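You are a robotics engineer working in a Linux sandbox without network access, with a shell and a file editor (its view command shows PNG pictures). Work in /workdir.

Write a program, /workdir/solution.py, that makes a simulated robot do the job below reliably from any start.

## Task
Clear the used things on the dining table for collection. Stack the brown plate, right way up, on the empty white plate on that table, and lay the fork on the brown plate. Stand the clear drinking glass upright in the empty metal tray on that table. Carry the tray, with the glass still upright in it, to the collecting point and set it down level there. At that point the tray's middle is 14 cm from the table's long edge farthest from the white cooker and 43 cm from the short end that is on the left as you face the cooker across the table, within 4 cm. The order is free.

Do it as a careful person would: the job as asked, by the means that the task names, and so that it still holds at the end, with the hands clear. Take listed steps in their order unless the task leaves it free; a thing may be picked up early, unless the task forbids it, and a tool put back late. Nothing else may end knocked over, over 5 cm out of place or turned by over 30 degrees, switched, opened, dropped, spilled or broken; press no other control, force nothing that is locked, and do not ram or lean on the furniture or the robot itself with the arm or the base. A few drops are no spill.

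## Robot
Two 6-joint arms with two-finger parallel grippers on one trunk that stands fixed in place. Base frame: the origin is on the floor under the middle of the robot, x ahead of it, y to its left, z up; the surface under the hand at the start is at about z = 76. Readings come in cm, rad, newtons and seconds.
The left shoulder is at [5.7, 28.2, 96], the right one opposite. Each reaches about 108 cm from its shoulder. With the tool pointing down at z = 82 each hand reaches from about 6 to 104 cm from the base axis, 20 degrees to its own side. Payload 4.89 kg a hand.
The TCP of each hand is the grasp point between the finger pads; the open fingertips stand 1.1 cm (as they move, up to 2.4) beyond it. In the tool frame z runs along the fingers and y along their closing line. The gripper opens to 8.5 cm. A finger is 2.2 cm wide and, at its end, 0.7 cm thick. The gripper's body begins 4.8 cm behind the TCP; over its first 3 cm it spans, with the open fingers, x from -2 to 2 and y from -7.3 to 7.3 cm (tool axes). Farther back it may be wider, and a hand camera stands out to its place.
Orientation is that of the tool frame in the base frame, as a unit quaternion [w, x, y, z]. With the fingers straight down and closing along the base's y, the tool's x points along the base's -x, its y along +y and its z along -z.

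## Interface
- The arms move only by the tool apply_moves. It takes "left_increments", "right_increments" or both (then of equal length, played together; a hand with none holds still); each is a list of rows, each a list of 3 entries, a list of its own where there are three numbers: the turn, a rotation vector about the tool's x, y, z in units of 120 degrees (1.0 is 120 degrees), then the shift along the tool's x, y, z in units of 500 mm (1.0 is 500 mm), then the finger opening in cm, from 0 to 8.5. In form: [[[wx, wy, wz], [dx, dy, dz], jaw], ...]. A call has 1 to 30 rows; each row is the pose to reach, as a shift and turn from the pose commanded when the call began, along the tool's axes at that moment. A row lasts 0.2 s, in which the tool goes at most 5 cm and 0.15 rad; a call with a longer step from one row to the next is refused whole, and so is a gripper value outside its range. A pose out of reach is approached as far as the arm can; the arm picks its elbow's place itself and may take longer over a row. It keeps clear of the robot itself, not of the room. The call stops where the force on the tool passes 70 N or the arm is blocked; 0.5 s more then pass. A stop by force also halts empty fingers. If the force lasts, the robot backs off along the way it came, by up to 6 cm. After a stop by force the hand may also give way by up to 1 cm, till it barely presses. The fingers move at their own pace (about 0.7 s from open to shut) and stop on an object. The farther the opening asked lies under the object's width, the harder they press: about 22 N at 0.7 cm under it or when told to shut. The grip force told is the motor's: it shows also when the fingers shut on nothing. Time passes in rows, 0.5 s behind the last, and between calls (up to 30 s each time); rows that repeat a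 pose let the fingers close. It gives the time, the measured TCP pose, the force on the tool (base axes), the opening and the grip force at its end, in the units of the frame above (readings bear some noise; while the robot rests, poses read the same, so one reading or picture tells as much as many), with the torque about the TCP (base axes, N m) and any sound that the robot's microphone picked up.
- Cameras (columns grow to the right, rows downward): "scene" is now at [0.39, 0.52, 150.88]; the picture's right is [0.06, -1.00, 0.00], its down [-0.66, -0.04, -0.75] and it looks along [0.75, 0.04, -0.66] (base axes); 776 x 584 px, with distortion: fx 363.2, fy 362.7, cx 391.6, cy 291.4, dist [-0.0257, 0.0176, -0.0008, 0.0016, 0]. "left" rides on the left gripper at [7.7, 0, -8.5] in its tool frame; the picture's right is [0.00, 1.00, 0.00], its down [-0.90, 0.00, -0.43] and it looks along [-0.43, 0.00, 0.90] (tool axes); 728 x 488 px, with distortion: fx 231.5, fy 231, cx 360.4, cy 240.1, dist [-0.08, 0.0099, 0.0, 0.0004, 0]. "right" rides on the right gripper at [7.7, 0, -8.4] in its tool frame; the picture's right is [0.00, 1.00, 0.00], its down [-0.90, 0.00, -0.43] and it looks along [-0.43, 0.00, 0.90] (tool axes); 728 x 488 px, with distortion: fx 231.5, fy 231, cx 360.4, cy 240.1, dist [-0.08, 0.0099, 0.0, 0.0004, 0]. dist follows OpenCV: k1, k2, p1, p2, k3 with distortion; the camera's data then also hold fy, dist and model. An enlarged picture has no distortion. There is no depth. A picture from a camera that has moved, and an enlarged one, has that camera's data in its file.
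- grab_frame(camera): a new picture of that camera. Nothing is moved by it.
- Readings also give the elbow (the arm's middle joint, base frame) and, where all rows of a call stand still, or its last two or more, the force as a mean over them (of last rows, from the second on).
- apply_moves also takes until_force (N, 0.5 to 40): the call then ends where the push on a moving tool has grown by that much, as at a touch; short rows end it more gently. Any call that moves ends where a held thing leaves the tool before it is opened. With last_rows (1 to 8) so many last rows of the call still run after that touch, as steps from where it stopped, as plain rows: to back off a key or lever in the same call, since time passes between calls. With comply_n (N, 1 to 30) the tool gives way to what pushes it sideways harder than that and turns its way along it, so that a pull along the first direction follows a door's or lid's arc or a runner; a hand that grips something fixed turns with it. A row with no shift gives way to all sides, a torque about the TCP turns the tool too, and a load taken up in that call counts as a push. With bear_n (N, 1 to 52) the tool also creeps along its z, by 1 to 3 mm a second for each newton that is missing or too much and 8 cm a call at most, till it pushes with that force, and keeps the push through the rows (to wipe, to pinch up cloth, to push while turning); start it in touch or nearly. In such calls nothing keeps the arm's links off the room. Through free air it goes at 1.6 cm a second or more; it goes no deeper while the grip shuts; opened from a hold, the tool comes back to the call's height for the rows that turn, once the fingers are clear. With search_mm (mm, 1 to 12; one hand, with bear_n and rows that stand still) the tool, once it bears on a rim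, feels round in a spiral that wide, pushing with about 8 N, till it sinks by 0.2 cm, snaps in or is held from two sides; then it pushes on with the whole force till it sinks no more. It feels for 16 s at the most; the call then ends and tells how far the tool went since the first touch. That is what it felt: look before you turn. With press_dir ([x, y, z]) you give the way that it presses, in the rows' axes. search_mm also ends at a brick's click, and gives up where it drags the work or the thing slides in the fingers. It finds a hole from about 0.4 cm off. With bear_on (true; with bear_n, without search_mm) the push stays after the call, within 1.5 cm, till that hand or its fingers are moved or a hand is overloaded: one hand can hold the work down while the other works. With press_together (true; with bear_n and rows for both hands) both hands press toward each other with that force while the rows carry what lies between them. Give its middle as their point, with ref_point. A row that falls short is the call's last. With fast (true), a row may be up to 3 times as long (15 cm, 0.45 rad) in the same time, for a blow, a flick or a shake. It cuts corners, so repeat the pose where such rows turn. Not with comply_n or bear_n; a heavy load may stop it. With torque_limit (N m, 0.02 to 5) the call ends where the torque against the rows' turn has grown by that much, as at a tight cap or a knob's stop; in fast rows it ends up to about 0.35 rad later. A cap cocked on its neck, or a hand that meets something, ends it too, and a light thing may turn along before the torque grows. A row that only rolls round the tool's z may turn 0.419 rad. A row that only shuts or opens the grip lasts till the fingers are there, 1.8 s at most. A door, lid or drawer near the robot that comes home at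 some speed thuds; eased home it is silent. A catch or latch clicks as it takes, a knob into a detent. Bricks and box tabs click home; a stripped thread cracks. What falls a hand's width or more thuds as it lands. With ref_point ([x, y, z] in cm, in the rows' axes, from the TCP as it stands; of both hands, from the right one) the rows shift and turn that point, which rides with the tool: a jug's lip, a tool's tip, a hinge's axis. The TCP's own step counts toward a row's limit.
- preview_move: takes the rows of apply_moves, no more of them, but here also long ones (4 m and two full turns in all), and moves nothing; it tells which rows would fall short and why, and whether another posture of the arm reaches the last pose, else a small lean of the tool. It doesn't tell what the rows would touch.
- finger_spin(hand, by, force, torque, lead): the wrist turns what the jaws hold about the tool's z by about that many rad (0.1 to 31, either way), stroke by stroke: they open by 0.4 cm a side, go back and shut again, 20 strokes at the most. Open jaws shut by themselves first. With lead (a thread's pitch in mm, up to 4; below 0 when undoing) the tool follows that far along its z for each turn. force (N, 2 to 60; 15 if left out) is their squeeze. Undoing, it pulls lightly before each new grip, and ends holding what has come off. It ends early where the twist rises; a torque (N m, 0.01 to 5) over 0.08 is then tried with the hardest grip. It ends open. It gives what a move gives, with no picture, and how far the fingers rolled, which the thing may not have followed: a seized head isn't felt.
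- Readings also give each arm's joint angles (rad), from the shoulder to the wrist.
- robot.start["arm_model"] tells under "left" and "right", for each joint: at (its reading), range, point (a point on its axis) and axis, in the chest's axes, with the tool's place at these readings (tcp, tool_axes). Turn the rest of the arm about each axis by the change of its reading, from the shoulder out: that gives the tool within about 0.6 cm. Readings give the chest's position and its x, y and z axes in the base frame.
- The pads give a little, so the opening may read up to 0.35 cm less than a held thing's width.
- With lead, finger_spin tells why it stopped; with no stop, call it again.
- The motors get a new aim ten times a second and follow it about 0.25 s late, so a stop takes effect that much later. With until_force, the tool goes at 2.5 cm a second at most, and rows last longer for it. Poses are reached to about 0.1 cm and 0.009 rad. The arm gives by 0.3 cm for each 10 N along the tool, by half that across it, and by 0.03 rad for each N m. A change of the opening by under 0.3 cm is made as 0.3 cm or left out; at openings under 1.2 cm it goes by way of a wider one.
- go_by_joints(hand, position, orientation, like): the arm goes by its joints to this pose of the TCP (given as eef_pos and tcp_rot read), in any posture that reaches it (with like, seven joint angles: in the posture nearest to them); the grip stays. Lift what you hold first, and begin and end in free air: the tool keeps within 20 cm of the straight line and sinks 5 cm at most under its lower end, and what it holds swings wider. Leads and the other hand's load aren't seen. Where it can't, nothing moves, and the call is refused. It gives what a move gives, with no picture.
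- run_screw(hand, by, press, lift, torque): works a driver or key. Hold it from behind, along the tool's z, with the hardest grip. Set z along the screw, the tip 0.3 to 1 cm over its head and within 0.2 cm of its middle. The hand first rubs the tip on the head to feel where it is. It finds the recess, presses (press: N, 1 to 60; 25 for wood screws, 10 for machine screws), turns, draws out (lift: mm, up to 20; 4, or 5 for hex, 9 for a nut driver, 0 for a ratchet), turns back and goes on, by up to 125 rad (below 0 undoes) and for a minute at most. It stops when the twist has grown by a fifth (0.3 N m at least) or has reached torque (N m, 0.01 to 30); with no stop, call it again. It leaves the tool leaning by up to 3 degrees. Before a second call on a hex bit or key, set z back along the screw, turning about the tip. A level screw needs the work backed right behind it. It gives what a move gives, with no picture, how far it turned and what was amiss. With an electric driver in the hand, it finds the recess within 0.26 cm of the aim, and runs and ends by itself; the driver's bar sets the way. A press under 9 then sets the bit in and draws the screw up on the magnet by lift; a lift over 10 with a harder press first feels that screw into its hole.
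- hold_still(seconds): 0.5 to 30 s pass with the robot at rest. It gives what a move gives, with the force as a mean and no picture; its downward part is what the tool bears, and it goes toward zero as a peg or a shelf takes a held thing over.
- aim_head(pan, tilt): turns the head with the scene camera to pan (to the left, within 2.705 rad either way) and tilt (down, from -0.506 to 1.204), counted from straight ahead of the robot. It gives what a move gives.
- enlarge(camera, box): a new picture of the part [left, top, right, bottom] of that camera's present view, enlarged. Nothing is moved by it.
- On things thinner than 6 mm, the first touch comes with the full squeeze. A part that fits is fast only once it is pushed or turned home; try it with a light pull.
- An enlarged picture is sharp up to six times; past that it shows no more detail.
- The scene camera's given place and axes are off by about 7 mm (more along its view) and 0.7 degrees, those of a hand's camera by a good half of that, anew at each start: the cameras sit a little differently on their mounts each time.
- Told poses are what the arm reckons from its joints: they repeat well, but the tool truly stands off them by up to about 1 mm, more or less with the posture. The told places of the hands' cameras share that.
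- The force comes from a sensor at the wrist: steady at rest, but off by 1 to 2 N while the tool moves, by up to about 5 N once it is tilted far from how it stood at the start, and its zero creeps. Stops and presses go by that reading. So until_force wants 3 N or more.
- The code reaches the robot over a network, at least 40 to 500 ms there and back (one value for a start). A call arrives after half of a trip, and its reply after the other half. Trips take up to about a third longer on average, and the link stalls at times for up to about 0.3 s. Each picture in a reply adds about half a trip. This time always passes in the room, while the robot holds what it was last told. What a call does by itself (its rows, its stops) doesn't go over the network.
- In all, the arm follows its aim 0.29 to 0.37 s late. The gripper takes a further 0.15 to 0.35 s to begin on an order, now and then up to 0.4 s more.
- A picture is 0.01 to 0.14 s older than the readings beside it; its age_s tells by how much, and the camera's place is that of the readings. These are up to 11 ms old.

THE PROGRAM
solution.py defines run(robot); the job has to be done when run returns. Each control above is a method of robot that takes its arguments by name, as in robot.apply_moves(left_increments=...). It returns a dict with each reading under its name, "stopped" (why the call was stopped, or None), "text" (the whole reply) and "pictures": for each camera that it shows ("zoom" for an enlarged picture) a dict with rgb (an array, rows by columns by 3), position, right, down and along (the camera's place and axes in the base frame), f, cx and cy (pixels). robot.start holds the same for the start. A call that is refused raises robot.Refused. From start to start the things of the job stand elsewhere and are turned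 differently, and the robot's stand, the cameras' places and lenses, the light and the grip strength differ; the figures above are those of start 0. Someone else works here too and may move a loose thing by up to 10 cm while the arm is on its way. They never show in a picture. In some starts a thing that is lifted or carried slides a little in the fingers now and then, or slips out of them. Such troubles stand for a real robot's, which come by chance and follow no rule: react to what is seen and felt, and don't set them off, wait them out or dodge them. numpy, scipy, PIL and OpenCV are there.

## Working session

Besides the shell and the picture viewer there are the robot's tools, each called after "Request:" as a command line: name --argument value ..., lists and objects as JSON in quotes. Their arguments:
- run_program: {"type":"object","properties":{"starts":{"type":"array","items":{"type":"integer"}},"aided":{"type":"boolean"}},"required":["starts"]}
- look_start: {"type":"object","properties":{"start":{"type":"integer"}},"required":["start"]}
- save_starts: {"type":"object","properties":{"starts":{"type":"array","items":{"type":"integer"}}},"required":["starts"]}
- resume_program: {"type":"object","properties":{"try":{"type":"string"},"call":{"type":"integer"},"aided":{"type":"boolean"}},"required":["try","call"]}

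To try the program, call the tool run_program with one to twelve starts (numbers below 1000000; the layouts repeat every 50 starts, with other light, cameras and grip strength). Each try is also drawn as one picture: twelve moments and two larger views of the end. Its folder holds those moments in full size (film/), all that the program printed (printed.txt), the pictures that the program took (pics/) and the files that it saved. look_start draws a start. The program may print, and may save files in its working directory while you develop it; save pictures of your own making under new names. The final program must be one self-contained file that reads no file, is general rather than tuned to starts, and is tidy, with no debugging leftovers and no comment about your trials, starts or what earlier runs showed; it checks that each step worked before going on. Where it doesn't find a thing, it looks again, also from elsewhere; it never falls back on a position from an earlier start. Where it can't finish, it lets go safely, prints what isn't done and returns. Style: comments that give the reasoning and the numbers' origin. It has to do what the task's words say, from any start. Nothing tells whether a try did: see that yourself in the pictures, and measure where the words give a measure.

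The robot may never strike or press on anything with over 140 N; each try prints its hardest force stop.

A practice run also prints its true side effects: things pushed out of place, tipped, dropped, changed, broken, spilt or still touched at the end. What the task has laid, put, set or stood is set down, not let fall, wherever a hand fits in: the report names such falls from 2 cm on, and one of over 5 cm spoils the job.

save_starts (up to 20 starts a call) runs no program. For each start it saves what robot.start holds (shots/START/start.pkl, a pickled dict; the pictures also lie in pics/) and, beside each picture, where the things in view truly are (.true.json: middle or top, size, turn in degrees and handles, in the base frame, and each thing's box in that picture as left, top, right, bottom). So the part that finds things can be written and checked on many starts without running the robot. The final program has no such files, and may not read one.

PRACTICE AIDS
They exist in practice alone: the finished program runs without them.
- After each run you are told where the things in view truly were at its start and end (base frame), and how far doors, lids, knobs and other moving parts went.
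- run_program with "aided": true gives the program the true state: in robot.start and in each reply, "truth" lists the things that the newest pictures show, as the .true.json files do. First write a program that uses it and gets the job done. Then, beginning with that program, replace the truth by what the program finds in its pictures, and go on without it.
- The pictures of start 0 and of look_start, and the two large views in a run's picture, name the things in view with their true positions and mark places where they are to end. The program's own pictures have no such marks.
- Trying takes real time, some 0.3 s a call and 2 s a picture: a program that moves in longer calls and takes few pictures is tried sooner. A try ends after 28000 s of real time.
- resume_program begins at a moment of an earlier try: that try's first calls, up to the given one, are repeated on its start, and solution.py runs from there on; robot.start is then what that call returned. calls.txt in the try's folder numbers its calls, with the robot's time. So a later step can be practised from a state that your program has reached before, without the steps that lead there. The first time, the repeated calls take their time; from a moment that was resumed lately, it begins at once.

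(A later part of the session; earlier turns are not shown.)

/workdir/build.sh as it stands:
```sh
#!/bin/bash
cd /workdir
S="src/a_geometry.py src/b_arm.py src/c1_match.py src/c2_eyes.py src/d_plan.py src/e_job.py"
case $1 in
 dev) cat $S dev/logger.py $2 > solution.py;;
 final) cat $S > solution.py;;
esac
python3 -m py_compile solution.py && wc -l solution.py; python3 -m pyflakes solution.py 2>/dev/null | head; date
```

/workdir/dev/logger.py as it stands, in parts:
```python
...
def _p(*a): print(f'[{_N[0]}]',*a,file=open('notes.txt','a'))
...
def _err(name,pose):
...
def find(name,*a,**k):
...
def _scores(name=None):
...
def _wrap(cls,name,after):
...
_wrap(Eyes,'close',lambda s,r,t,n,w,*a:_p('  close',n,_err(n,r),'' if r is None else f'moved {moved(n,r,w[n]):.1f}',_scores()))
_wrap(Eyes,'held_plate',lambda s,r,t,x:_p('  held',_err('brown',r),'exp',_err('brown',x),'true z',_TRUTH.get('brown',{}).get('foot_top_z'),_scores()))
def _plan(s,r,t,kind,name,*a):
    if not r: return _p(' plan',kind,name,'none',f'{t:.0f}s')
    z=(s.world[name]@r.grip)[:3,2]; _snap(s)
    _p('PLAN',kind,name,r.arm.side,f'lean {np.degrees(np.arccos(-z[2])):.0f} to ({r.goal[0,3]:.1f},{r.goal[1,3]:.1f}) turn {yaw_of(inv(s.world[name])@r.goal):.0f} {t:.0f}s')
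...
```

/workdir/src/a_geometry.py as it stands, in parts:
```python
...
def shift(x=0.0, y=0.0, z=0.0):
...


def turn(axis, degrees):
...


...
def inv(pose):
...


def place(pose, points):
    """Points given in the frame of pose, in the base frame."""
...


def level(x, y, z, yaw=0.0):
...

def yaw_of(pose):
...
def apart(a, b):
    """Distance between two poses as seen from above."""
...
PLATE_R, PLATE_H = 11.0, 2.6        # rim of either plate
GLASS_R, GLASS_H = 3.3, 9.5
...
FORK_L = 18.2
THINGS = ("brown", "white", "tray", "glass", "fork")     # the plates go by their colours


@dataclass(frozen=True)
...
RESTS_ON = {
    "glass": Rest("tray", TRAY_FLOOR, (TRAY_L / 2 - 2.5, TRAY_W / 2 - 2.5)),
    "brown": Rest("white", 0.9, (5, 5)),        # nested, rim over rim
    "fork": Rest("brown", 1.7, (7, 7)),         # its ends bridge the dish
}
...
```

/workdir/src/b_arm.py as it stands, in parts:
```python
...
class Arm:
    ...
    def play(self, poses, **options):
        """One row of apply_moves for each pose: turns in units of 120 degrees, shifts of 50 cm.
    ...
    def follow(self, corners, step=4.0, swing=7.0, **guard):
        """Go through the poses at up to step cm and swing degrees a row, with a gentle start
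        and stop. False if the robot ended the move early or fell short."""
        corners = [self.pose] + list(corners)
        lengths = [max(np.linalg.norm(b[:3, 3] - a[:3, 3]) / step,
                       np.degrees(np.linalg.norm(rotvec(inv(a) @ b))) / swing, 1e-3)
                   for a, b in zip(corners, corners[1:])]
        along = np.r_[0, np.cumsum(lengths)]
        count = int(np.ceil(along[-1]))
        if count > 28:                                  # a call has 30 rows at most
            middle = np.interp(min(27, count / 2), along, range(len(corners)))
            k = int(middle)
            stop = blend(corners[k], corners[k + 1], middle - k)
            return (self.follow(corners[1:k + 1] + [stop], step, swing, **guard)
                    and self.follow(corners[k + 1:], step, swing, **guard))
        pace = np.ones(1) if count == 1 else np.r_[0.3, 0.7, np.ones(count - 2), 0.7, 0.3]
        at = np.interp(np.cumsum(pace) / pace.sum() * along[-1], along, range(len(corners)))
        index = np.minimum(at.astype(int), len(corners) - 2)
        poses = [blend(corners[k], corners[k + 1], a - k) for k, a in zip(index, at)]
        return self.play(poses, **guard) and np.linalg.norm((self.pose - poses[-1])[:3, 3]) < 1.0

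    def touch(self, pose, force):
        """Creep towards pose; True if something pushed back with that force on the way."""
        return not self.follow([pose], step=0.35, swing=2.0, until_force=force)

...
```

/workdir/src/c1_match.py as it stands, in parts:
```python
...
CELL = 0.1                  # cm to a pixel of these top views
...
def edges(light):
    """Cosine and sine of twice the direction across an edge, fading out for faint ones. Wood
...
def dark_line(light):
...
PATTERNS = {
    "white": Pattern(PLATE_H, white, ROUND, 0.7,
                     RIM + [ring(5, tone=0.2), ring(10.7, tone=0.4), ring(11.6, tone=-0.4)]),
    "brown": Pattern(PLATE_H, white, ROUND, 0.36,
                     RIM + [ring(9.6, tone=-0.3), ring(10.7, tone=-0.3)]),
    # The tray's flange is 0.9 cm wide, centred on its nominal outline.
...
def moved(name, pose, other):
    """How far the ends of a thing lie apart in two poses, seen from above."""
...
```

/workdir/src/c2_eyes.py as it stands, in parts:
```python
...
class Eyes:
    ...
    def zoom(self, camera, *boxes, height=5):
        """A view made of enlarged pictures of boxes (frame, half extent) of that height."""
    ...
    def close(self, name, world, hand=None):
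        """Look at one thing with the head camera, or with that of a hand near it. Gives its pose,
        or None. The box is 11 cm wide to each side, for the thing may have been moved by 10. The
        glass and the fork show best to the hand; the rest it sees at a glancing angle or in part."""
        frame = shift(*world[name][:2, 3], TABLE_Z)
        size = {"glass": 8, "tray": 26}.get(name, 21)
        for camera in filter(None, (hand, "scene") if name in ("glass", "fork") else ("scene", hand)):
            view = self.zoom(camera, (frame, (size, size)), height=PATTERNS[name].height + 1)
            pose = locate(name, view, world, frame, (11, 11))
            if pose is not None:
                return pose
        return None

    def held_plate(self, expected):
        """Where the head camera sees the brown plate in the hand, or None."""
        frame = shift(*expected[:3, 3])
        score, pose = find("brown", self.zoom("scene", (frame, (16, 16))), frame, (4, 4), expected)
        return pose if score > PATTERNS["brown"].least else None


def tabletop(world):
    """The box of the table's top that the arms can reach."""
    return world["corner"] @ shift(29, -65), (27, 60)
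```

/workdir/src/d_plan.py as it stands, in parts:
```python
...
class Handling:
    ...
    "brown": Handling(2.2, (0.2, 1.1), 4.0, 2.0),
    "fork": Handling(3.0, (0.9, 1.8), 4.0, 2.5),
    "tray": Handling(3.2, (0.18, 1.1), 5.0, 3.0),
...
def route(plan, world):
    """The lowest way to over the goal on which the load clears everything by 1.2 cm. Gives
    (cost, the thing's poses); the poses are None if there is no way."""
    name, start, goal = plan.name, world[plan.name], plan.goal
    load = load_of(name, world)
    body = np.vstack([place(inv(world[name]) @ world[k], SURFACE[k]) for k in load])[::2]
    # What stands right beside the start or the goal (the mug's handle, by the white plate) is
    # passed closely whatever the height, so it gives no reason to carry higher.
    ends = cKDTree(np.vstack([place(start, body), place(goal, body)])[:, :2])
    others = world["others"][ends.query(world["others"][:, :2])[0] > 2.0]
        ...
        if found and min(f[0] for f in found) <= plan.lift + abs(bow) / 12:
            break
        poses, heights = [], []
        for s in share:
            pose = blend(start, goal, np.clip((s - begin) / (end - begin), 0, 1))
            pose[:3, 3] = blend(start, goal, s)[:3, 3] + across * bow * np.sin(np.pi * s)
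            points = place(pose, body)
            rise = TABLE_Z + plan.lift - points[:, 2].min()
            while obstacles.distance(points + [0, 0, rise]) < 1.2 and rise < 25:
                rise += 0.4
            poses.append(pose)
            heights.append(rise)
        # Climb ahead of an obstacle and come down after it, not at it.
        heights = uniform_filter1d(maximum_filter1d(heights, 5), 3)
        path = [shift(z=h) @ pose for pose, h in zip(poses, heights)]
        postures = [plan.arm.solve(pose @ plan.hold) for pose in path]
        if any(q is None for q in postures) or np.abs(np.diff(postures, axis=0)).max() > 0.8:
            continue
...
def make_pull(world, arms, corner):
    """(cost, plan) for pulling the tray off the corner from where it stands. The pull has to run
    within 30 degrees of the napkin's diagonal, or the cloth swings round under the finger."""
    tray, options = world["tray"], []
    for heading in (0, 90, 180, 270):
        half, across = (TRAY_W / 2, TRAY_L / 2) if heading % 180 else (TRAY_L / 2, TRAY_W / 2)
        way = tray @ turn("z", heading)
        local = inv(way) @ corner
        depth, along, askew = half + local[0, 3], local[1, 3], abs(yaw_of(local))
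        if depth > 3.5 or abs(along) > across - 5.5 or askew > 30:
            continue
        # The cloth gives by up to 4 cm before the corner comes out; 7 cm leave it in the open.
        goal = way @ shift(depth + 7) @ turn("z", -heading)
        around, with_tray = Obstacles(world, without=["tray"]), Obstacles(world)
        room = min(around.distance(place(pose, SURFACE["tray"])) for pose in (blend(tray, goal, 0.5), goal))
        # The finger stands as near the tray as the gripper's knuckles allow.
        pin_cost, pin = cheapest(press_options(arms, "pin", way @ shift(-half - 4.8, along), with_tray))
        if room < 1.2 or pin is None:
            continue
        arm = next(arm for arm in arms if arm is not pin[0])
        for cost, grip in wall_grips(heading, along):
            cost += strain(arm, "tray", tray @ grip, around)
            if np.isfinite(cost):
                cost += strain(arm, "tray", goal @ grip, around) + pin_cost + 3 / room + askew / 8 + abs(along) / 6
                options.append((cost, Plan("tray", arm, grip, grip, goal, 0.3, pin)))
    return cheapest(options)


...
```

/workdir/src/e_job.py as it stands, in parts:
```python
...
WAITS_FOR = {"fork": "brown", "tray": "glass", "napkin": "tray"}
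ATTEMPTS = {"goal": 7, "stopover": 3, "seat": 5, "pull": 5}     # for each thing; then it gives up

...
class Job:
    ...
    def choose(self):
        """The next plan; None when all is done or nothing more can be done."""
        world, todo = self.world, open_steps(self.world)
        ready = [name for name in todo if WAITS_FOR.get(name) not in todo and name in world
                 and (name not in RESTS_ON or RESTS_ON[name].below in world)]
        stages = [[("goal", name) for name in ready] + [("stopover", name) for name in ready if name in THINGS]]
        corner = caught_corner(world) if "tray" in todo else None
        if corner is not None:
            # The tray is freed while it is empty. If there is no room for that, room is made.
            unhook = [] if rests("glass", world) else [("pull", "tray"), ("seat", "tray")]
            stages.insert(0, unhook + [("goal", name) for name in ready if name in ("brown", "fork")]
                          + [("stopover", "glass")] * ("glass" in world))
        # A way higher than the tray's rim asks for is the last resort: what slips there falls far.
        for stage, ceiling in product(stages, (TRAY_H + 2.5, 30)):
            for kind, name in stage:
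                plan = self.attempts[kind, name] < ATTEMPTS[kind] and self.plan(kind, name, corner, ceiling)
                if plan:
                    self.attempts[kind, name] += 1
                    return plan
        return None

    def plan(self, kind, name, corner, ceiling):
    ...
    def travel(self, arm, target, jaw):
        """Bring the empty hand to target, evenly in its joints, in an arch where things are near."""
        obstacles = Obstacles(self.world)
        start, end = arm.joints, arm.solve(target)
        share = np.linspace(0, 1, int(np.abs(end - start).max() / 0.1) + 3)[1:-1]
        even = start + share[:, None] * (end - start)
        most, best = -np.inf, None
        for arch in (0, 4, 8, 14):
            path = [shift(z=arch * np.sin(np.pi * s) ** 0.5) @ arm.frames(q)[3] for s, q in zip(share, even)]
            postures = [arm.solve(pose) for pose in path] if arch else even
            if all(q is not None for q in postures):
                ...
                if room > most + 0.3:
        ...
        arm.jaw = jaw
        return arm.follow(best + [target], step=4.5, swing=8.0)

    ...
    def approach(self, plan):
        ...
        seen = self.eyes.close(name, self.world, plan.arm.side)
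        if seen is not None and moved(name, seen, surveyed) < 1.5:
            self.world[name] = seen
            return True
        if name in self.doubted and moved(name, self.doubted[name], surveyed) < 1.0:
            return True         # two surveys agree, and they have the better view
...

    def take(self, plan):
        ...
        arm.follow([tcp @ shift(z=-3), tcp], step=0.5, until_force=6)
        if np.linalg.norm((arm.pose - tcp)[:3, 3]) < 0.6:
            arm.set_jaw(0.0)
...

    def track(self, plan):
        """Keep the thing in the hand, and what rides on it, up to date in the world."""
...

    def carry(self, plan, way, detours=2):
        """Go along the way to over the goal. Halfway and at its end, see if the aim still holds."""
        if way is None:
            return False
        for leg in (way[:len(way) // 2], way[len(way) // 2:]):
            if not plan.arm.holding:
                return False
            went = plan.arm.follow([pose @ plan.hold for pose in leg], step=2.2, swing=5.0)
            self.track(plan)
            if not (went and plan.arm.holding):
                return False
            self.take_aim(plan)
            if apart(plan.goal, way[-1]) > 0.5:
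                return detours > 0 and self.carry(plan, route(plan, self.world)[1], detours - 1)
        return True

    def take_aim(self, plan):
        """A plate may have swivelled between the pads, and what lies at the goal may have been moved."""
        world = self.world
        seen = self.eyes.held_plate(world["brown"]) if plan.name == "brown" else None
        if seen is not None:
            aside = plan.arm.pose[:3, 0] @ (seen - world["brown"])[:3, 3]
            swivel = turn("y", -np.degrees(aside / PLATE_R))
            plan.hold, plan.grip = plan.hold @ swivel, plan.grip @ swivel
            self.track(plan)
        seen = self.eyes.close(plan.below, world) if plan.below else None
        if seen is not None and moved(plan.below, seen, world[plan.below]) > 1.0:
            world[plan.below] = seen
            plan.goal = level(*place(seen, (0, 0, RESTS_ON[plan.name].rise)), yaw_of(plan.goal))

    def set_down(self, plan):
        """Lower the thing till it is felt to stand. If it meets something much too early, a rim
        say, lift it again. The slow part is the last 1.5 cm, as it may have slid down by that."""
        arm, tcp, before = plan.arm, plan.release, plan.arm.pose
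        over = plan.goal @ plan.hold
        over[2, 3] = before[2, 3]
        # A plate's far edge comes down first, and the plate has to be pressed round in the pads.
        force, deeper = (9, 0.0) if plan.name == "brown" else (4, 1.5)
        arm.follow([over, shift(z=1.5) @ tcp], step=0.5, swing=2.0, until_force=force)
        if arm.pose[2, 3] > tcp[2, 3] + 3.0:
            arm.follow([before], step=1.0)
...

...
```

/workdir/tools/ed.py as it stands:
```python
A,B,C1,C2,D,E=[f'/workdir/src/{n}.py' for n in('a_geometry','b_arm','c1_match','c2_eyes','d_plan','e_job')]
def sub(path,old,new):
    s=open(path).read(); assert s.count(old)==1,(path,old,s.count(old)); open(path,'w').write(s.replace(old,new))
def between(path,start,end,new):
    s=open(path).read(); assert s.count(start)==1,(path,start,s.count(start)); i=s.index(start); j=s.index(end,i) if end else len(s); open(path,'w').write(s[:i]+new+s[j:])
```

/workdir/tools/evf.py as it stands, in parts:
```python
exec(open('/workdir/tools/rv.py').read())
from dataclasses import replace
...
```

```bash
cd /workdir && cat > /tmp/e1.py <<'E'
import sys; sys.path.insert(0,'/workdir/tools')
from ed import *
sub(B,'''        and stop. False if the robot ended the move early or fell short."""''','''        and stop. False if the robot ended the move early."""''')
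sub(B,'''        return self.play(poses, **guard) and np.linalg.norm((self.pose - poses[-1])[:3, 3]) < 1.0
''','''        return self.play(poses, **guard)

    def reached(self, pose, within=1.0):
        return np.linalg.norm((self.pose - pose)[:3, 3]) < within
''')
sub(E,"return arm.follow(best + [target], step=4.5, swing=8.0)","return arm.follow(best + [target], step=4.5, swing=8.0) and arm.reached(target)")
sub(E,"if np.linalg.norm((arm.pose - tcp)[:3, 3]) < 0.6:","if arm.reached(tcp, 0.6):")
between(E,"    def carry(self, plan, way, detours=2):","    def set_down(",'''    def carry(self, plan, way, detours=2):
        """Go along the way to over the goal. At the top of its climb, which lies just ahead of the
        rim to be crossed, and at its end, see if grip and aim still hold."""
        if way is None:
            return False
        arm, heights = plan.arm, np.array([pose[2, 3] for pose in way])
        top = np.argmax(heights > heights.max() - 0.1)
        for leg in (way[:top + 1], way[top:]):
            if not arm.holding:
                return False
            went = arm.follow([pose @ plan.hold for pose in leg], step=2.2, swing=5.0)
            self.track(plan)
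            if not (went and arm.holding and arm.reached(leg[-1] @ plan.hold)):
                return False
            self.check_grip(plan)
            self.check_goal(plan)
            if apart(plan.goal, way[-1]) > 0.5:
                return detours > 0 and self.carry(plan, route(plan, self.world)[1], detours - 1)
        return True

    def check_grip(self, plan):
        """The glass may have slid down between the pads, and a plate may have swivelled there."""
        if plan.name == "glass":
            plan.hold = shift(z=self.eyes.sunk_glass(plan.arm.side, self.world["glass"])) @ plan.hold
        elif plan.name == "brown":
            aside = plan.arm.pose[:3, 0] @ self.eyes.shifted_plate(self.world["brown"])
            swivel = turn("y", -np.degrees(aside / PLATE_R))
            plan.hold, plan.grip = plan.hold @ swivel, plan.grip @ swivel
        self.track(plan)

    def check_goal(self, plan):
        """What the thing is to go on may have been moved. A small part of its size doesn't matter."""
        seen = self.eyes.close(plan.below, self.world) if plan.below else None
        if seen is not None:
            rest = RESTS_ON[plan.name]
            if moved(plan.below, seen, self.world[plan.below]) > 0.25 * min(rest.half):
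                self.world[plan.below] = seen
                plan.goal = level(*place(seen, (0, 0, rest.rise)), yaw_of(plan.goal))

''')
between(C2,"    def held_plate(","\n\ndef tabletop",'''    def shifted_plate(self, expected):
        """How far the head camera sees the plate in the hand from where it should be."""
        frame = shift(*expected[:3, 3])
        score, pose = find("brown", self.zoom("scene", (frame, (16, 16))), frame, (4, 4), expected)
        return (pose - frame)[:3, 3] * (score > PATTERNS["brown"].least)

    def sunk_glass(self, hand, expected):
        """How far the glass in that hand has slid down. Its side next to the hand's camera is
        unrolled, and there the rim is a straight dark line: the lowest one, for the far half of the
        rim shows above it. The measure is good to 0.5 cm, and at 2.5 cm the glass would be out."""
        view = self.frame(hand)
        x, y, _ = place(inv(expected), view.pose[:3, 3])
        angles = np.arctan2(y, x) + np.arange(-3.5, 3.5, CELL) / GLASS_R
        drops = np.arange(-0.6, 2.6, CELL)
        side = np.broadcast_arrays(GLASS_R * np.cos(angles), GLASS_R * np.sin(angles), GLASS_H - drops[:, None])
        light, free = view.top(place(expected, np.stack(side, -1)))
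        lines = ((dark_line(light) + edges(light)[..., 0]) * free).sum(1) / np.maximum(free.sum(1), 1)
        drop = drops[lines >= min(lines.max(), max(0.8 * lines.max(), 0.7))].max()
        return drop if drop > 0.6 else 0.0
''')
sub(D,'"fork": Handling(3.0, (0.9, 1.8), 4.0, 2.5),','"fork": Handling(3.0, (0.3, 2.4), 4.0, 2.5),')
between(E,"        if seen is not None and moved(name, seen, surveyed) < 1.5:","        if name in self.doubted",'''        if seen is not None and name in SMALL and moved(name, seen, surveyed) < 2.5:
            self.world[name] = seen
            return True
        if seen is not None and moved(name, seen, surveyed) < 1.5:
            return True         # the survey measured it better, with no hand in the way
''')
sub(C2,'''(hand, "scene") if name in ("glass", "fork") else''','''(hand, "scene") if name in SMALL else''')
sub(A,'''THINGS = ("brown", "white", "tray", "glass", "fork")     # the plates go by their colours
''','''THINGS = ("brown", "white", "tray", "glass", "fork")     # the plates go by their colours
SMALL = ("glass", "fork")           # these show best to a hand's camera
''')
sub(C2,'''The box is 11 cm wide to each side, for the thing may have been moved by 10. The
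        glass and the fork show best to the hand; the rest it sees at a glancing angle or in part."""''','''The box is 11 cm wide to each side, for the thing may have been moved by 10. A
        large thing shows best to the head; the hand sees it at a glancing angle or in part."""''')
sub(E,'ATTEMPTS = {"goal": 7, "stopover": 3, "seat": 5, "pull": 5}','ATTEMPTS = {"goal": 10, "stopover": 3, "seat": 6, "pull": 5}')
sub(E,'''and name in world
                 and (name not in RESTS_ON''','''and name in world
                 and self.attempts["goal", name] < ATTEMPTS["goal"]
                 and (name not in RESTS_ON''')
sub(E,'''                          + [("stopover", "glass")] * ("glass" in world))''','''                          + [("stopover", "glass")] * ("glass" in world and apart(world["glass"], corner) < 40))''')
sub(D,"if depth > 3.5 or abs(along) > across - 5.5 or askew > 30:","if depth > 4.0 or abs(along) > across - 4.5 or askew > 30:")
sub(D,"clears everything by 1.2 cm","clears everything by 1.5 cm")
sub(D,"[0, 0, rise]) < 1.2 and","[0, 0, rise]) < 1.5 and")
sub(D,"rise += 0.4","rise += 0.25")
L='/workdir/dev/logger.py'
between(L,"_wrap(Eyes,'held_plate'","def _plan(","""_wrap(Eyes,'shifted_plate',lambda s,r,t,x:_p('  held',_err('brown',shift(*r)@x),'exp',_err('brown',x),'true z',_TRUTH.get('brown',{}).get('foot_top_z'),_scores()))
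_wrap(Eyes,'sunk_glass',lambda s,r,t,h,x:_p(f'  sunk {r:.1f} true',f"{x[2,3]-_TRUTH['glass']['foot_top_z'][0]:.1f}" if 'glass' in _TRUTH else ''))
""")
E
python3 /tmp/e1.py && ./build.sh dev && grep -n "follow(" src/e_job.py
```

```text
1498 solution.py
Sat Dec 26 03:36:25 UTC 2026
60:                arm.follow([level(69, y * arm.sign, 107, yaw * arm.sign) @ DOWN])
62:            arm.follow([parking(arm)])
66:            arm.follow([parking(arm)])
71:            left.follow([shift(x, y) @ parking(left)])
76:        left.follow([parking(left)])
151:        return arm.follow(best + [target], step=4.5, swing=8.0) and arm.reached(target)
154:        arm.follow([shift(z=HOVER) @ arm.pose], step=2.5)
160:        return self.travel(arm, hover, HANDLING[name].jaw) and arm.follow([near], step=0.5, until_force=8)
183:        arm.follow([tcp @ shift(z=-3), tcp], step=0.5, until_force=6)
204:        arm.follow([shift(z=min(plan.lift, 1.5)) @ arm.pose, way[0] @ plan.hold], step=1.2, swing=3.0)
221:            went = arm.follow([pose @ plan.hold for pose in leg], step=2.2, swing=5.0)
258:        arm.follow([over, shift(z=1.5) @ tcp], step=0.5, swing=2.0, until_force=force)
260:            arm.follow([before], step=1.0)
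275:        arm.follow([backed_off(plan.name, arm.pose)[0]], step=0.8)
283:        arm.follow([seated], step=0.5)
288:            arm.follow([shift(z=plan.lift) @ plan.goal @ plan.hold], step=0.3)
290:                arm.follow([seated], step=0.3)
291:        other.follow([shift(z=3) @ other.pose], step=1.0)
311:            arm.follow([arm.pose @ shift(z=-5), shift(z=HOVER) @ arm.pose @ shift(z=-5)], step=1.0)
```

```bash
cd /workdir && python3 - <<'E'
import sys; sys.path.insert(0,'/workdir/tools')
from ed import *
sub(C2,"drop = drops[lines >= min(lines.max(), max(0.8 * lines.max(), 0.7))].max()","drop = drops[lines > 0.8 * lines.max()].max(initial=0.0)")
E
./build.sh dev
```

```text
1498 solution.py
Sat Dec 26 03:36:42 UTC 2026
```

Request:
run_program --starts '[201,205,212,214,215,216,217,218,219,220,221,222]' --aided true

```text
start 201: the program crashed; ended at 62 s after 28 calls; force stops 0; side effects: none; picture: runs/033_start201/film.png
truly, at the start (base frame, cm): plate middle [65.0, 16.0, 77.4], turned -90.0 degrees; plate middle [91.0, 26.0, 77.4], turned -90.0 degrees; fork middle [76.7, -0.2, 76.4], turned -10.0 degrees; glass middle [80.0, -10.8, 80.7], turned 42.0 degrees; baking tin middle [75.9, -35.1, 78.3], turned -176.0 degrees; dinner place top [70.0, 30.0, 76.0], turned -90.0 degrees; mug middle [90.8, 42.5, 80.6], turned -60.0 degrees
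truly, at the end (base frame, cm): plate middle [65.0, 16.0, 77.4], turned -90.0 degrees; plate middle [91.0, 26.0, 77.4], turned -90.0 degrees; fork middle [76.7, -0.2, 76.4], turned -10.0 degrees; glass middle [80.0, -10.8, 80.7], turned 42.0 degrees; baking tin middle [75.9, -35.1, 78.3], turned -176.0 degrees; dinner place top [70.0, 30.0, 76.0], turned -90.0 degrees; green napkin middle [70.2, -48.1, 76.1], its own corners [[56.3, -37.4, 76.1], [59.2, -61.2, 76.1], [83.2, -58.5, 76.1], [80.3, -34.8, 76.6]], 100% lying open
Traceback (most recent call last):
  File "solution.py", line 1414, in run
    job.run()
    ~~~~~~~^^
  File "solution.py", line 1146, in run
    plan = self.choose()
  File "solution.py", line 1196, in choose
    + [("stopover", "glass")] * ("glass" in world and apart(world["glass"], corner) < 40))
      ~~~~~~~~~~~~~~~~~~~~~~~~^~~~~~~~~~~~~~~~~~~~~~~~~~~~~~~~~~~~~~~~~~~~~~~~~~~~~~~~~~~
TypeError: can't multiply sequence by non-int of type 'numpy.bool'

start 205: the program crashed; ended at 56 s after 28 calls; force stops 0; side effects: none; picture: runs/033_start205/film.png
truly, at the start (base frame, cm): plate middle [60.0, 11.0, 77.4], turned -90.0 degrees; plate middle [86.0, 21.0, 77.4], turned -90.0 degrees; fork middle [64.5, -12.6, 76.4], turned 94.0 degrees; glass middle [75.1, -9.8, 80.7], turned -143.0 degrees; baking tin middle [63.0, -34.1, 78.3], turned -175.0 degrees; dinner place top [65.0, 25.0, 76.0], turned -90.0 degrees; mug middle [85.8, 37.5, 80.6], turned -60.0 degrees
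truly, at the end (base frame, cm): plate middle [60.0, 11.0, 77.4], turned -90.0 degrees; plate middle [86.0, 21.0, 77.4], turned -90.0 degrees; fork middle [64.5, -12.6, 76.4], turned 94.0 degrees; glass middle [75.1, -9.8, 80.7], turned -143.0 degrees; baking tin middle [63.0, -34.1, 78.3], turned -175.0 degrees; dinner place top [65.0, 25.0, 76.0], turned -90.0 degrees; green napkin middle [65.2, -53.1, 76.1], its own corners [[51.3, -42.5, 76.0], [54.2, -66.2, 76.1], [78.2, -63.5, 76.1], [75.3, -39.8, 76.6]], 100% lying open; mug middle [85.8, 37.5, 80.6], turned -60.0 degrees
Traceback (most recent call last):
  File "solution.py", line 1414, in run
    job.run()
    ~~~~~~~^^
  File "solution.py", line 1146, in run
    plan = self.choose()
  File "solution.py", line 1196, in choose
    + [("stopover", "glass")] * ("glass" in world and apart(world["glass"], corner) < 40))
      ~~~~~~~~~~~~~~~~~~~~~~~~^~~~~~~~~~~~~~~~~~~~~~~~~~~~~~~~~~~~~~~~~~~~~~~~~~~~~~~~~~~
TypeError: can't multiply sequence by non-int of type 'numpy.bool'

start 212: the program ran to its end; ended at 394 s after 152 calls; force stops 0; side effects: none; picture: runs/033_start212/film.png
truly, at the start (base frame, cm): plate middle [65.0, 21.0, 77.4], turned -90.0 degrees; plate middle [91.0, 31.0, 77.4], turned -90.0 degrees; fork middle [81.2, -2.5, 76.4], turned -104.0 degrees; glass middle [92.8, -7.4, 80.7], turned -65.0 degrees; baking tin middle [64.3, -14.5, 78.2], turned -80.0 degrees; dinner place top [70.0, 35.0, 76.0], turned -90.0 degrees; mug middle [90.8, 47.5, 80.6], turned -60.0 degrees; green napkin middle [70.2, -43.1, 76.1], its own corners [[56.3, -32.5, 76.1], [59.2, -56.2, 76.1], [83.2, -53.5, 76.1], [80.3, -29.8, 76.6]], 100% lying open
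truly, at the end (base frame, cm): plate middle [91.2, 31.2, 78.3], turned -88.0 degrees; plate middle [90.9, 30.9, 77.4], turned -89.0 degrees; fork middle [91.5, 31.5, 79.2], turned -46.0 degrees; glass middle [67.1, 26.6, 81.1], turned -65.0 degrees; baking tin middle [66.8, 26.7, 78.2], turned -91.0 degrees; dinner place top [70.0, 35.0, 76.0], turned -90.0 degrees; green napkin middle [70.2, -43.1, 76.1], its own corners [[56.3, -32.5, 76.1], [59.2, -56.2, 76.1], [83.2, -53.5, 76.1], [80.3, -29.8, 76.6]], 100% lying open
Done.

start 214: the program ran to its end; ended at 273 s after 110 calls; force stops 0; side effects: none; picture: runs/033_start214/film.png
truly, at the start (base frame, cm): plate middle [60.0, 21.0, 77.4], turned -90.0 degrees; plate middle [86.0, 31.0, 77.4], turned -90.0 degrees; fork middle [67.8, 1.5, 76.4], turned 6.0 degrees; glass middle [85.4, -16.0, 80.7], turned 174.0 degrees; baking tin middle [62.0, -20.0, 78.3], turned -90.0 degrees; dinner place top [65.0, 35.0, 76.0], turned -90.0 degrees; mug middle [85.8, 47.5, 80.6], turned -60.0 degrees; green napkin middle [65.2, -43.1, 76.1], its own corners [[51.3, -32.4, 76.1], [54.2, -56.2, 76.1], [78.2, -53.5, 76.1], [75.3, -29.8, 76.6]], 100% lying open
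truly, at the end (base frame, cm): plate middle [85.8, 30.9, 78.3], turned -60.0 degrees; plate middle [86.0, 31.0, 77.4], turned -90.0 degrees; fork middle [85.7, 30.7, 79.3], turned 0.0 degrees; glass middle [61.8, 27.1, 81.1], turned 174.0 degrees; baking tin middle [61.9, 27.1, 78.2], turned -91.0 degrees; dinner place top [65.0, 35.0, 76.0], turned -90.0 degrees; green napkin middle [65.2, -43.1, 76.1], its own corners [[51.3, -32.4, 76.1], [54.2, -56.2, 76.1], [78.2, -53.5, 76.1], [75.3, -29.8, 76.6]], 100% lying open; mug middle [85.8, 47.5, 80.6], turned -60.0 degrees
Done.

start 215: the program ran to its end; ended at 309 s after 119 calls; force stops 0; side effects: none; picture: runs/033_start215/film.png
truly, at the start (base frame, cm): plate middle [58.5, 17.9, 77.4], turned 17.0 degrees; plate middle [86.0, 21.0, 77.4], turned -90.0 degrees; fork middle [61.8, -10.8, 76.4], turned 1.0 degrees; glass middle [78.4, 3.0, 80.7], turned -29.0 degrees; baking tin middle [59.6, -33.1, 78.3], turned -88.0 degrees; dinner place top [65.0, 25.0, 76.0], turned -90.0 degrees; green napkin middle [65.2, -53.1, 76.1], its own corners [[51.3, -42.5, 76.0], [54.2, -66.2, 76.1], [78.2, -63.5, 76.1], [75.3, -39.8, 76.6]], 100% lying open
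truly, at the end (base frame, cm): plate middle [86.0, 20.8, 78.3], turned 48.0 degrees; plate middle [86.0, 21.0, 77.4], turned -90.0 degrees; fork middle [86.2, 20.7, 79.3], turned -15.0 degrees; glass middle [62.2, 16.7, 81.1], turned -15.0 degrees; baking tin middle [62.1, 16.2, 78.2], turned -91.0 degrees; dinner place top [65.0, 25.0, 76.0], turned -90.0 degrees; green napkin middle [65.2, -53.1, 76.1], its own corners [[51.3, -42.4, 76.1], [54.2, -66.2, 76.1], [78.2, -63.5, 76.1], [75.3, -39.8, 76.6]], 100% lying open; mug middle [85.8, 37.5, 80.6], turned -60.0 degrees
Done.

start 216: the program ran to its end; ended at 273 s after 120 calls; force stops 0; side effects: none; picture: runs/033_start216/film.png
truly, at the start (base frame, cm): plate middle [60.0, 21.0, 77.4], turned -90.0 degrees; plate middle [86.0, 31.0, 77.4], turned -90.0 degrees; fork middle [66.2, -0.2, 76.4], turned -21.0 degrees; glass middle [84.6, -1.9, 80.7], turned -29.0 degrees; baking tin middle [61.8, -24.1, 78.3], turned 17.0 degrees; dinner place top [65.0, 35.0, 76.0], turned -90.0 degrees; mug middle [85.8, 47.5, 80.6], turned -60.0 degrees
truly, at the end (base frame, cm): plate middle [85.7, 30.8, 78.3], turned -61.0 degrees; plate middle [86.0, 31.0, 77.4], turned -90.0 degrees; fork middle [85.6, 30.6, 79.3], turned -15.0 degrees; glass middle [62.1, 27.1, 81.1], turned 45.0 degrees; baking tin middle [62.2, 27.1, 78.2], turned 90.0 degrees; dinner place top [65.0, 35.0, 76.0], turned -90.0 degrees; green napkin middle [65.2, -43.1, 76.1], its own corners [[51.3, -32.4, 76.1], [54.2, -56.2, 76.1], [78.2, -53.5, 76.1], [75.3, -29.8, 76.6]], 100% lying open; mug middle [85.8, 47.5, 80.6], turned -60.0 degrees
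Done.

start 217: the program crashed; ended at 58 s after 28 calls; force stops 0; side effects: none; picture: runs/033_start217/film.png
truly, at the start (base frame, cm): plate middle [60.0, 16.0, 77.4], turned -90.0 degrees; plate middle [86.0, 26.0, 77.4], turned -90.0 degrees; fork middle [64.0, -1.1, 76.4], turned -90.0 degrees; glass middle [82.7, 1.2, 80.7], turned 51.0 degrees; baking tin middle [68.2, -29.0, 78.3], turned 18.0 degrees; dinner place top [65.0, 30.0, 76.0], turned -90.0 degrees; green napkin middle [65.2, -48.1, 76.1], its own corners [[51.3, -37.4, 76.1], [54.2, -61.2, 76.1], [78.2, -58.5, 76.1], [75.3, -34.8, 76.6]], 100% lying open
truly, at the end (base frame, cm): plate middle [60.0, 16.0, 77.4], turned -90.0 degrees; plate middle [86.0, 26.0, 77.4], turned -90.0 degrees; fork middle [64.0, -1.1, 76.4], turned -90.0 degrees; glass middle [82.7, 1.2, 80.7], turned 51.0 degrees; baking tin middle [68.2, -29.0, 78.3], turned 18.0 degrees; dinner place top [65.0, 30.0, 76.0], turned -90.0 degrees; green napkin middle [65.2, -48.1, 76.1], its own corners [[51.3, -37.4, 76.1], [54.2, -61.2, 76.1], [78.2, -58.5, 76.1], [75.3, -34.8, 76.6]], 100% lying open; mug middle [85.8, 42.5, 80.6], turned -60.0 degrees
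Traceback (most recent call last):
  File "solution.py", line 1414, in run
    job.run()
    ~~~~~~~^^
  File "solution.py", line 1146, in run
    plan = self.choose()
  File "solution.py", line 1196, in choose
    + [("stopover", "glass")] * ("glass" in world and apart(world["glass"], corner) < 40))
      ~~~~~~~~~~~~~~~~~~~~~~~~^~~~~~~~~~~~~~~~~~~~~~~~~~~~~~~~~~~~~~~~~~~~~~~~~~~~~~~~~~~
TypeError: can't multiply sequence by non-int of type 'numpy.bool'

start 218: the program ran to its end; ended at 282 s after 123 calls; force stops 0; side effects: none; picture: runs/033_start218/film.png
truly, at the start (base frame, cm): plate middle [53.2, 12.0, 77.4], turned -5.0 degrees; plate middle [81.0, 21.0, 77.4], turned -90.0 degrees; fork middle [58.0, -8.7, 76.4], turned 179.0 degrees; glass middle [79.2, -16.5, 80.7], turned 155.0 degrees; baking tin middle [60.9, -26.0, 78.2], turned -93.0 degrees; dinner place top [60.0, 25.0, 76.0], turned -90.0 degrees; green napkin middle [60.2, -53.1, 76.1], its own corners [[46.3, -42.4, 76.1], [49.2, -66.2, 76.1], [73.2, -63.5, 76.1], [70.3, -39.8, 76.6]], 100% lying open; mug middle [80.8, 37.5, 80.6], turned -60.0 degrees
truly, at the end (base frame, cm): plate middle [80.7, 20.6, 78.3], turned 21.0 degrees; plate middle [81.0, 21.0, 77.4], turned -90.0 degrees; fork middle [80.7, 20.7, 79.2], turned 165.0 degrees; glass middle [56.8, 17.0, 81.1], turned 159.0 degrees; baking tin middle [57.2, 17.6, 78.2], turned -90.0 degrees; dinner place top [60.0, 25.0, 76.0], turned -90.0 degrees; green napkin middle [60.2, -53.1, 76.1], its own corners [[46.3, -42.4, 76.1], [49.2, -66.2, 76.1], [73.2, -63.5, 76.1], [70.3, -39.8, 76.6]], 100% lying open; mug middle [80.8, 37.5, 80.6], turned -60.0 degrees
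Done.

start 219: the program ran to its end; ended at 267 s after 110 calls; force stops 0; side effects: none; picture: runs/033_start219/film.png
truly, at the start (base frame, cm): plate middle [58.5, 21.5, 77.4], turned -175.0 degrees; plate middle [86.0, 26.0, 77.4], turned -90.0 degrees; fork middle [66.0, -0.6, 76.4], turned 69.0 degrees; glass middle [88.4, -11.5, 80.7], turned -55.0 degrees; baking tin middle [63.4, -27.2, 78.3], turned -165.0 degrees; dinner place top [65.0, 30.0, 76.0], turned -90.0 degrees; green napkin middle [65.2, -48.1, 76.1], its own corners [[51.3, -37.5, 76.0], [54.2, -61.2, 76.1], [78.2, -58.5, 76.1], [75.3, -34.8, 76.6]], 100% lying open; bowl middle [94.0, -50.0, 79.1], turned -90.0 degrees; milk jug middle [106.1, -30.1, 83.5], turned -120.0 degrees; mug middle [85.8, 42.5, 80.6], turned -60.0 degrees
truly, at the end (base frame, cm): plate middle [85.6, 26.0, 78.3], turned -147.0 degrees; plate middle [86.0, 26.0, 77.4], turned -91.0 degrees; fork middle [85.7, 25.9, 79.3], turned 90.0 degrees; glass middle [62.8, 22.1, 81.1], turned -158.0 degrees; baking tin middle [62.3, 21.7, 78.2], turned 89.0 degrees; dinner place top [65.0, 30.0, 76.0], turned -90.0 degrees; green napkin middle [65.2, -48.1, 76.1], its own corners [[51.3, -37.4, 76.1], [54.2, -61.2, 76.1], [78.2, -58.5, 76.1], [75.3, -34.8, 76.6]], 100% lying open; mug middle [85.8, 42.5, 80.6], turned -60.0 degrees
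Done.

start 220: the program ran to its end; ended at 290 s after 121 calls; force stops 0; side effects: none; picture: runs/033_start220/film.png
truly, at the start (base frame, cm): plate middle [63.4, 11.3, 77.4], turned 60.0 degrees; plate middle [91.0, 26.0, 77.4], turned -90.0 degrees; fork middle [66.9, -9.9, 76.4], turned 177.0 degrees; glass middle [93.6, -2.7, 80.7], turned -12.0 degrees; baking tin middle [69.8, -24.8, 78.2], turned 12.0 degrees; dinner place top [70.0, 30.0, 76.0], turned -90.0 degrees; green napkin middle [70.2, -48.1, 76.1], its own corners [[56.3, -37.5, 76.1], [59.2, -61.2, 76.1], [83.2, -58.5, 76.1], [80.3, -34.8, 76.6]], 100% lying open
truly, at the end (base frame, cm): plate middle [90.7, 25.8, 78.3], turned 71.0 degrees; plate middle [91.0, 26.0, 77.4], turned -91.0 degrees; fork middle [90.3, 25.9, 79.2], turned 180.0 degrees; glass middle [67.2, 21.6, 81.1], turned 65.0 degrees; baking tin middle [66.6, 22.1, 78.2], turned 89.0 degrees; dinner place top [70.0, 30.0, 76.0], turned -90.0 degrees; green napkin middle [70.2, -48.1, 76.1], its own corners [[56.3, -37.5, 76.1], [59.2, -61.2, 76.1], [83.2, -58.5, 76.1], [80.3, -34.8, 76.6]], 100% lying open
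Done.

start 221: the program crashed; ended at 65 s after 28 calls; force stops 0; side effects: none; picture: runs/033_start221/film.png
truly, at the start (base frame, cm): plate middle [62.4, 20.0, 77.4], turned 177.0 degrees; plate middle [86.0, 26.0, 77.4], turned -90.0 degrees; fork middle [76.3, 0.3, 76.4], turned 11.0 degrees; glass middle [80.6, -8.0, 80.7], turned -76.0 degrees; baking tin middle [75.0, -28.4, 78.3], turned -176.0 degrees; dinner place top [65.0, 30.0, 76.0], turned -90.0 degrees; mug middle [85.8, 42.5, 80.6], turned -60.0 degrees; green napkin middle [65.2, -48.1, 76.1], its own corners [[51.3, -37.4, 76.1], [54.2, -61.2, 76.1], [78.2, -58.5, 76.1], [75.3, -34.8, 76.6]], 100% lying open
truly, at the end (base frame, cm): plate middle [62.4, 20.0, 77.4], turned 177.0 degrees; plate middle [86.0, 26.0, 77.4], turned -90.0 degrees; fork middle [76.3, 0.3, 76.4], turned 11.0 degrees; glass middle [80.6, -8.0, 80.7], turned -76.0 degrees; baking tin middle [75.0, -28.4, 78.3], turned -176.0 degrees; dinner place top [65.0, 30.0, 76.0], turned -90.0 degrees; green napkin middle [65.2, -48.1, 76.1], its own corners [[51.3, -37.4, 76.1], [54.2, -61.2, 76.1], [78.2, -58.5, 76.1], [75.3, -34.8, 76.6]], 100% lying open; mug middle [85.8, 42.5, 80.6], turned -60.0 degrees
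Traceback (most recent call last):
  File "solution.py", line 1414, in run
    job.run()
    ~~~~~~~^^
  File "solution.py", line 1146, in run
    plan = self.choose()
  File "solution.py", line 1196, in choose
    + [("stopover", "glass")] * ("glass" in world and apart(world["glass"], corner) < 40))
      ~~~~~~~~~~~~~~~~~~~~~~~~^~~~~~~~~~~~~~~~~~~~~~~~~~~~~~~~~~~~~~~~~~~~~~~~~~~~~~~~~~~
TypeError: can't multiply sequence by non-int of type 'numpy.bool'

start 222: the program crashed; ended at 112 s after 37 calls; force stops 0; side effects: none; picture: runs/033_start222/film.png
truly, at the start (base frame, cm): plate middle [60.0, 21.0, 77.4], turned -90.0 degrees; plate middle [86.0, 31.0, 77.4], turned -90.0 degrees; fork middle [68.7, 2.6, 76.4], turned 14.0 degrees; glass middle [86.9, 2.6, 80.7], turned 147.0 degrees; baking tin middle [73.8, -25.1, 78.3], turned 99.0 degrees; dinner place top [65.0, 35.0, 76.0], turned -90.0 degrees; mug middle [85.8, 47.5, 80.6], turned -60.0 degrees; green napkin middle [65.2, -43.1, 76.1], its own corners [[51.3, -32.4, 76.1], [54.2, -56.2, 76.1], [78.2, -53.5, 76.1], [75.3, -29.8, 76.6]], 100% lying open
truly, at the end (base frame, cm): plate middle [60.0, 21.0, 77.4], turned -90.0 degrees; plate middle [86.0, 31.0, 77.4], turned -90.0 degrees; fork middle [68.7, 2.6, 76.4], turned 14.0 degrees; glass middle [86.9, 2.6, 80.7], turned 147.0 degrees; baking tin middle [73.8, -25.1, 78.3], turned 99.0 degrees; dinner place top [65.0, 35.0, 76.0], turned -90.0 degrees; green napkin middle [65.2, -43.1, 76.1], its own corners [[51.3, -32.4, 76.1], [54.2, -56.2, 76.1], [78.2, -53.5, 76.1], [75.3, -29.8, 76.6]], 100% lying open; mug middle [85.8, 47.5, 80.6], turned -60.0 degrees
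Traceback (most recent call last):
  File "solution.py", line 1414, in run
    job.run()
    ~~~~~~~^^
  File "solution.py", line 1146, in run
    plan = self.choose()
  File "solution.py", line 1196, in choose
    + [("stopover", "glass")] * ("glass" in world and apart(world["glass"], corner) < 40))
      ~~~~~~~~~~~~~~~~~~~~~~~~^~~~~~~~~~~~~~~~~~~~~~~~~~~~~~~~~~~~~~~~~~~~~~~~~~~~~~~~~~~
TypeError: can't multiply sequence by non-int of type 'numpy.bool'
```

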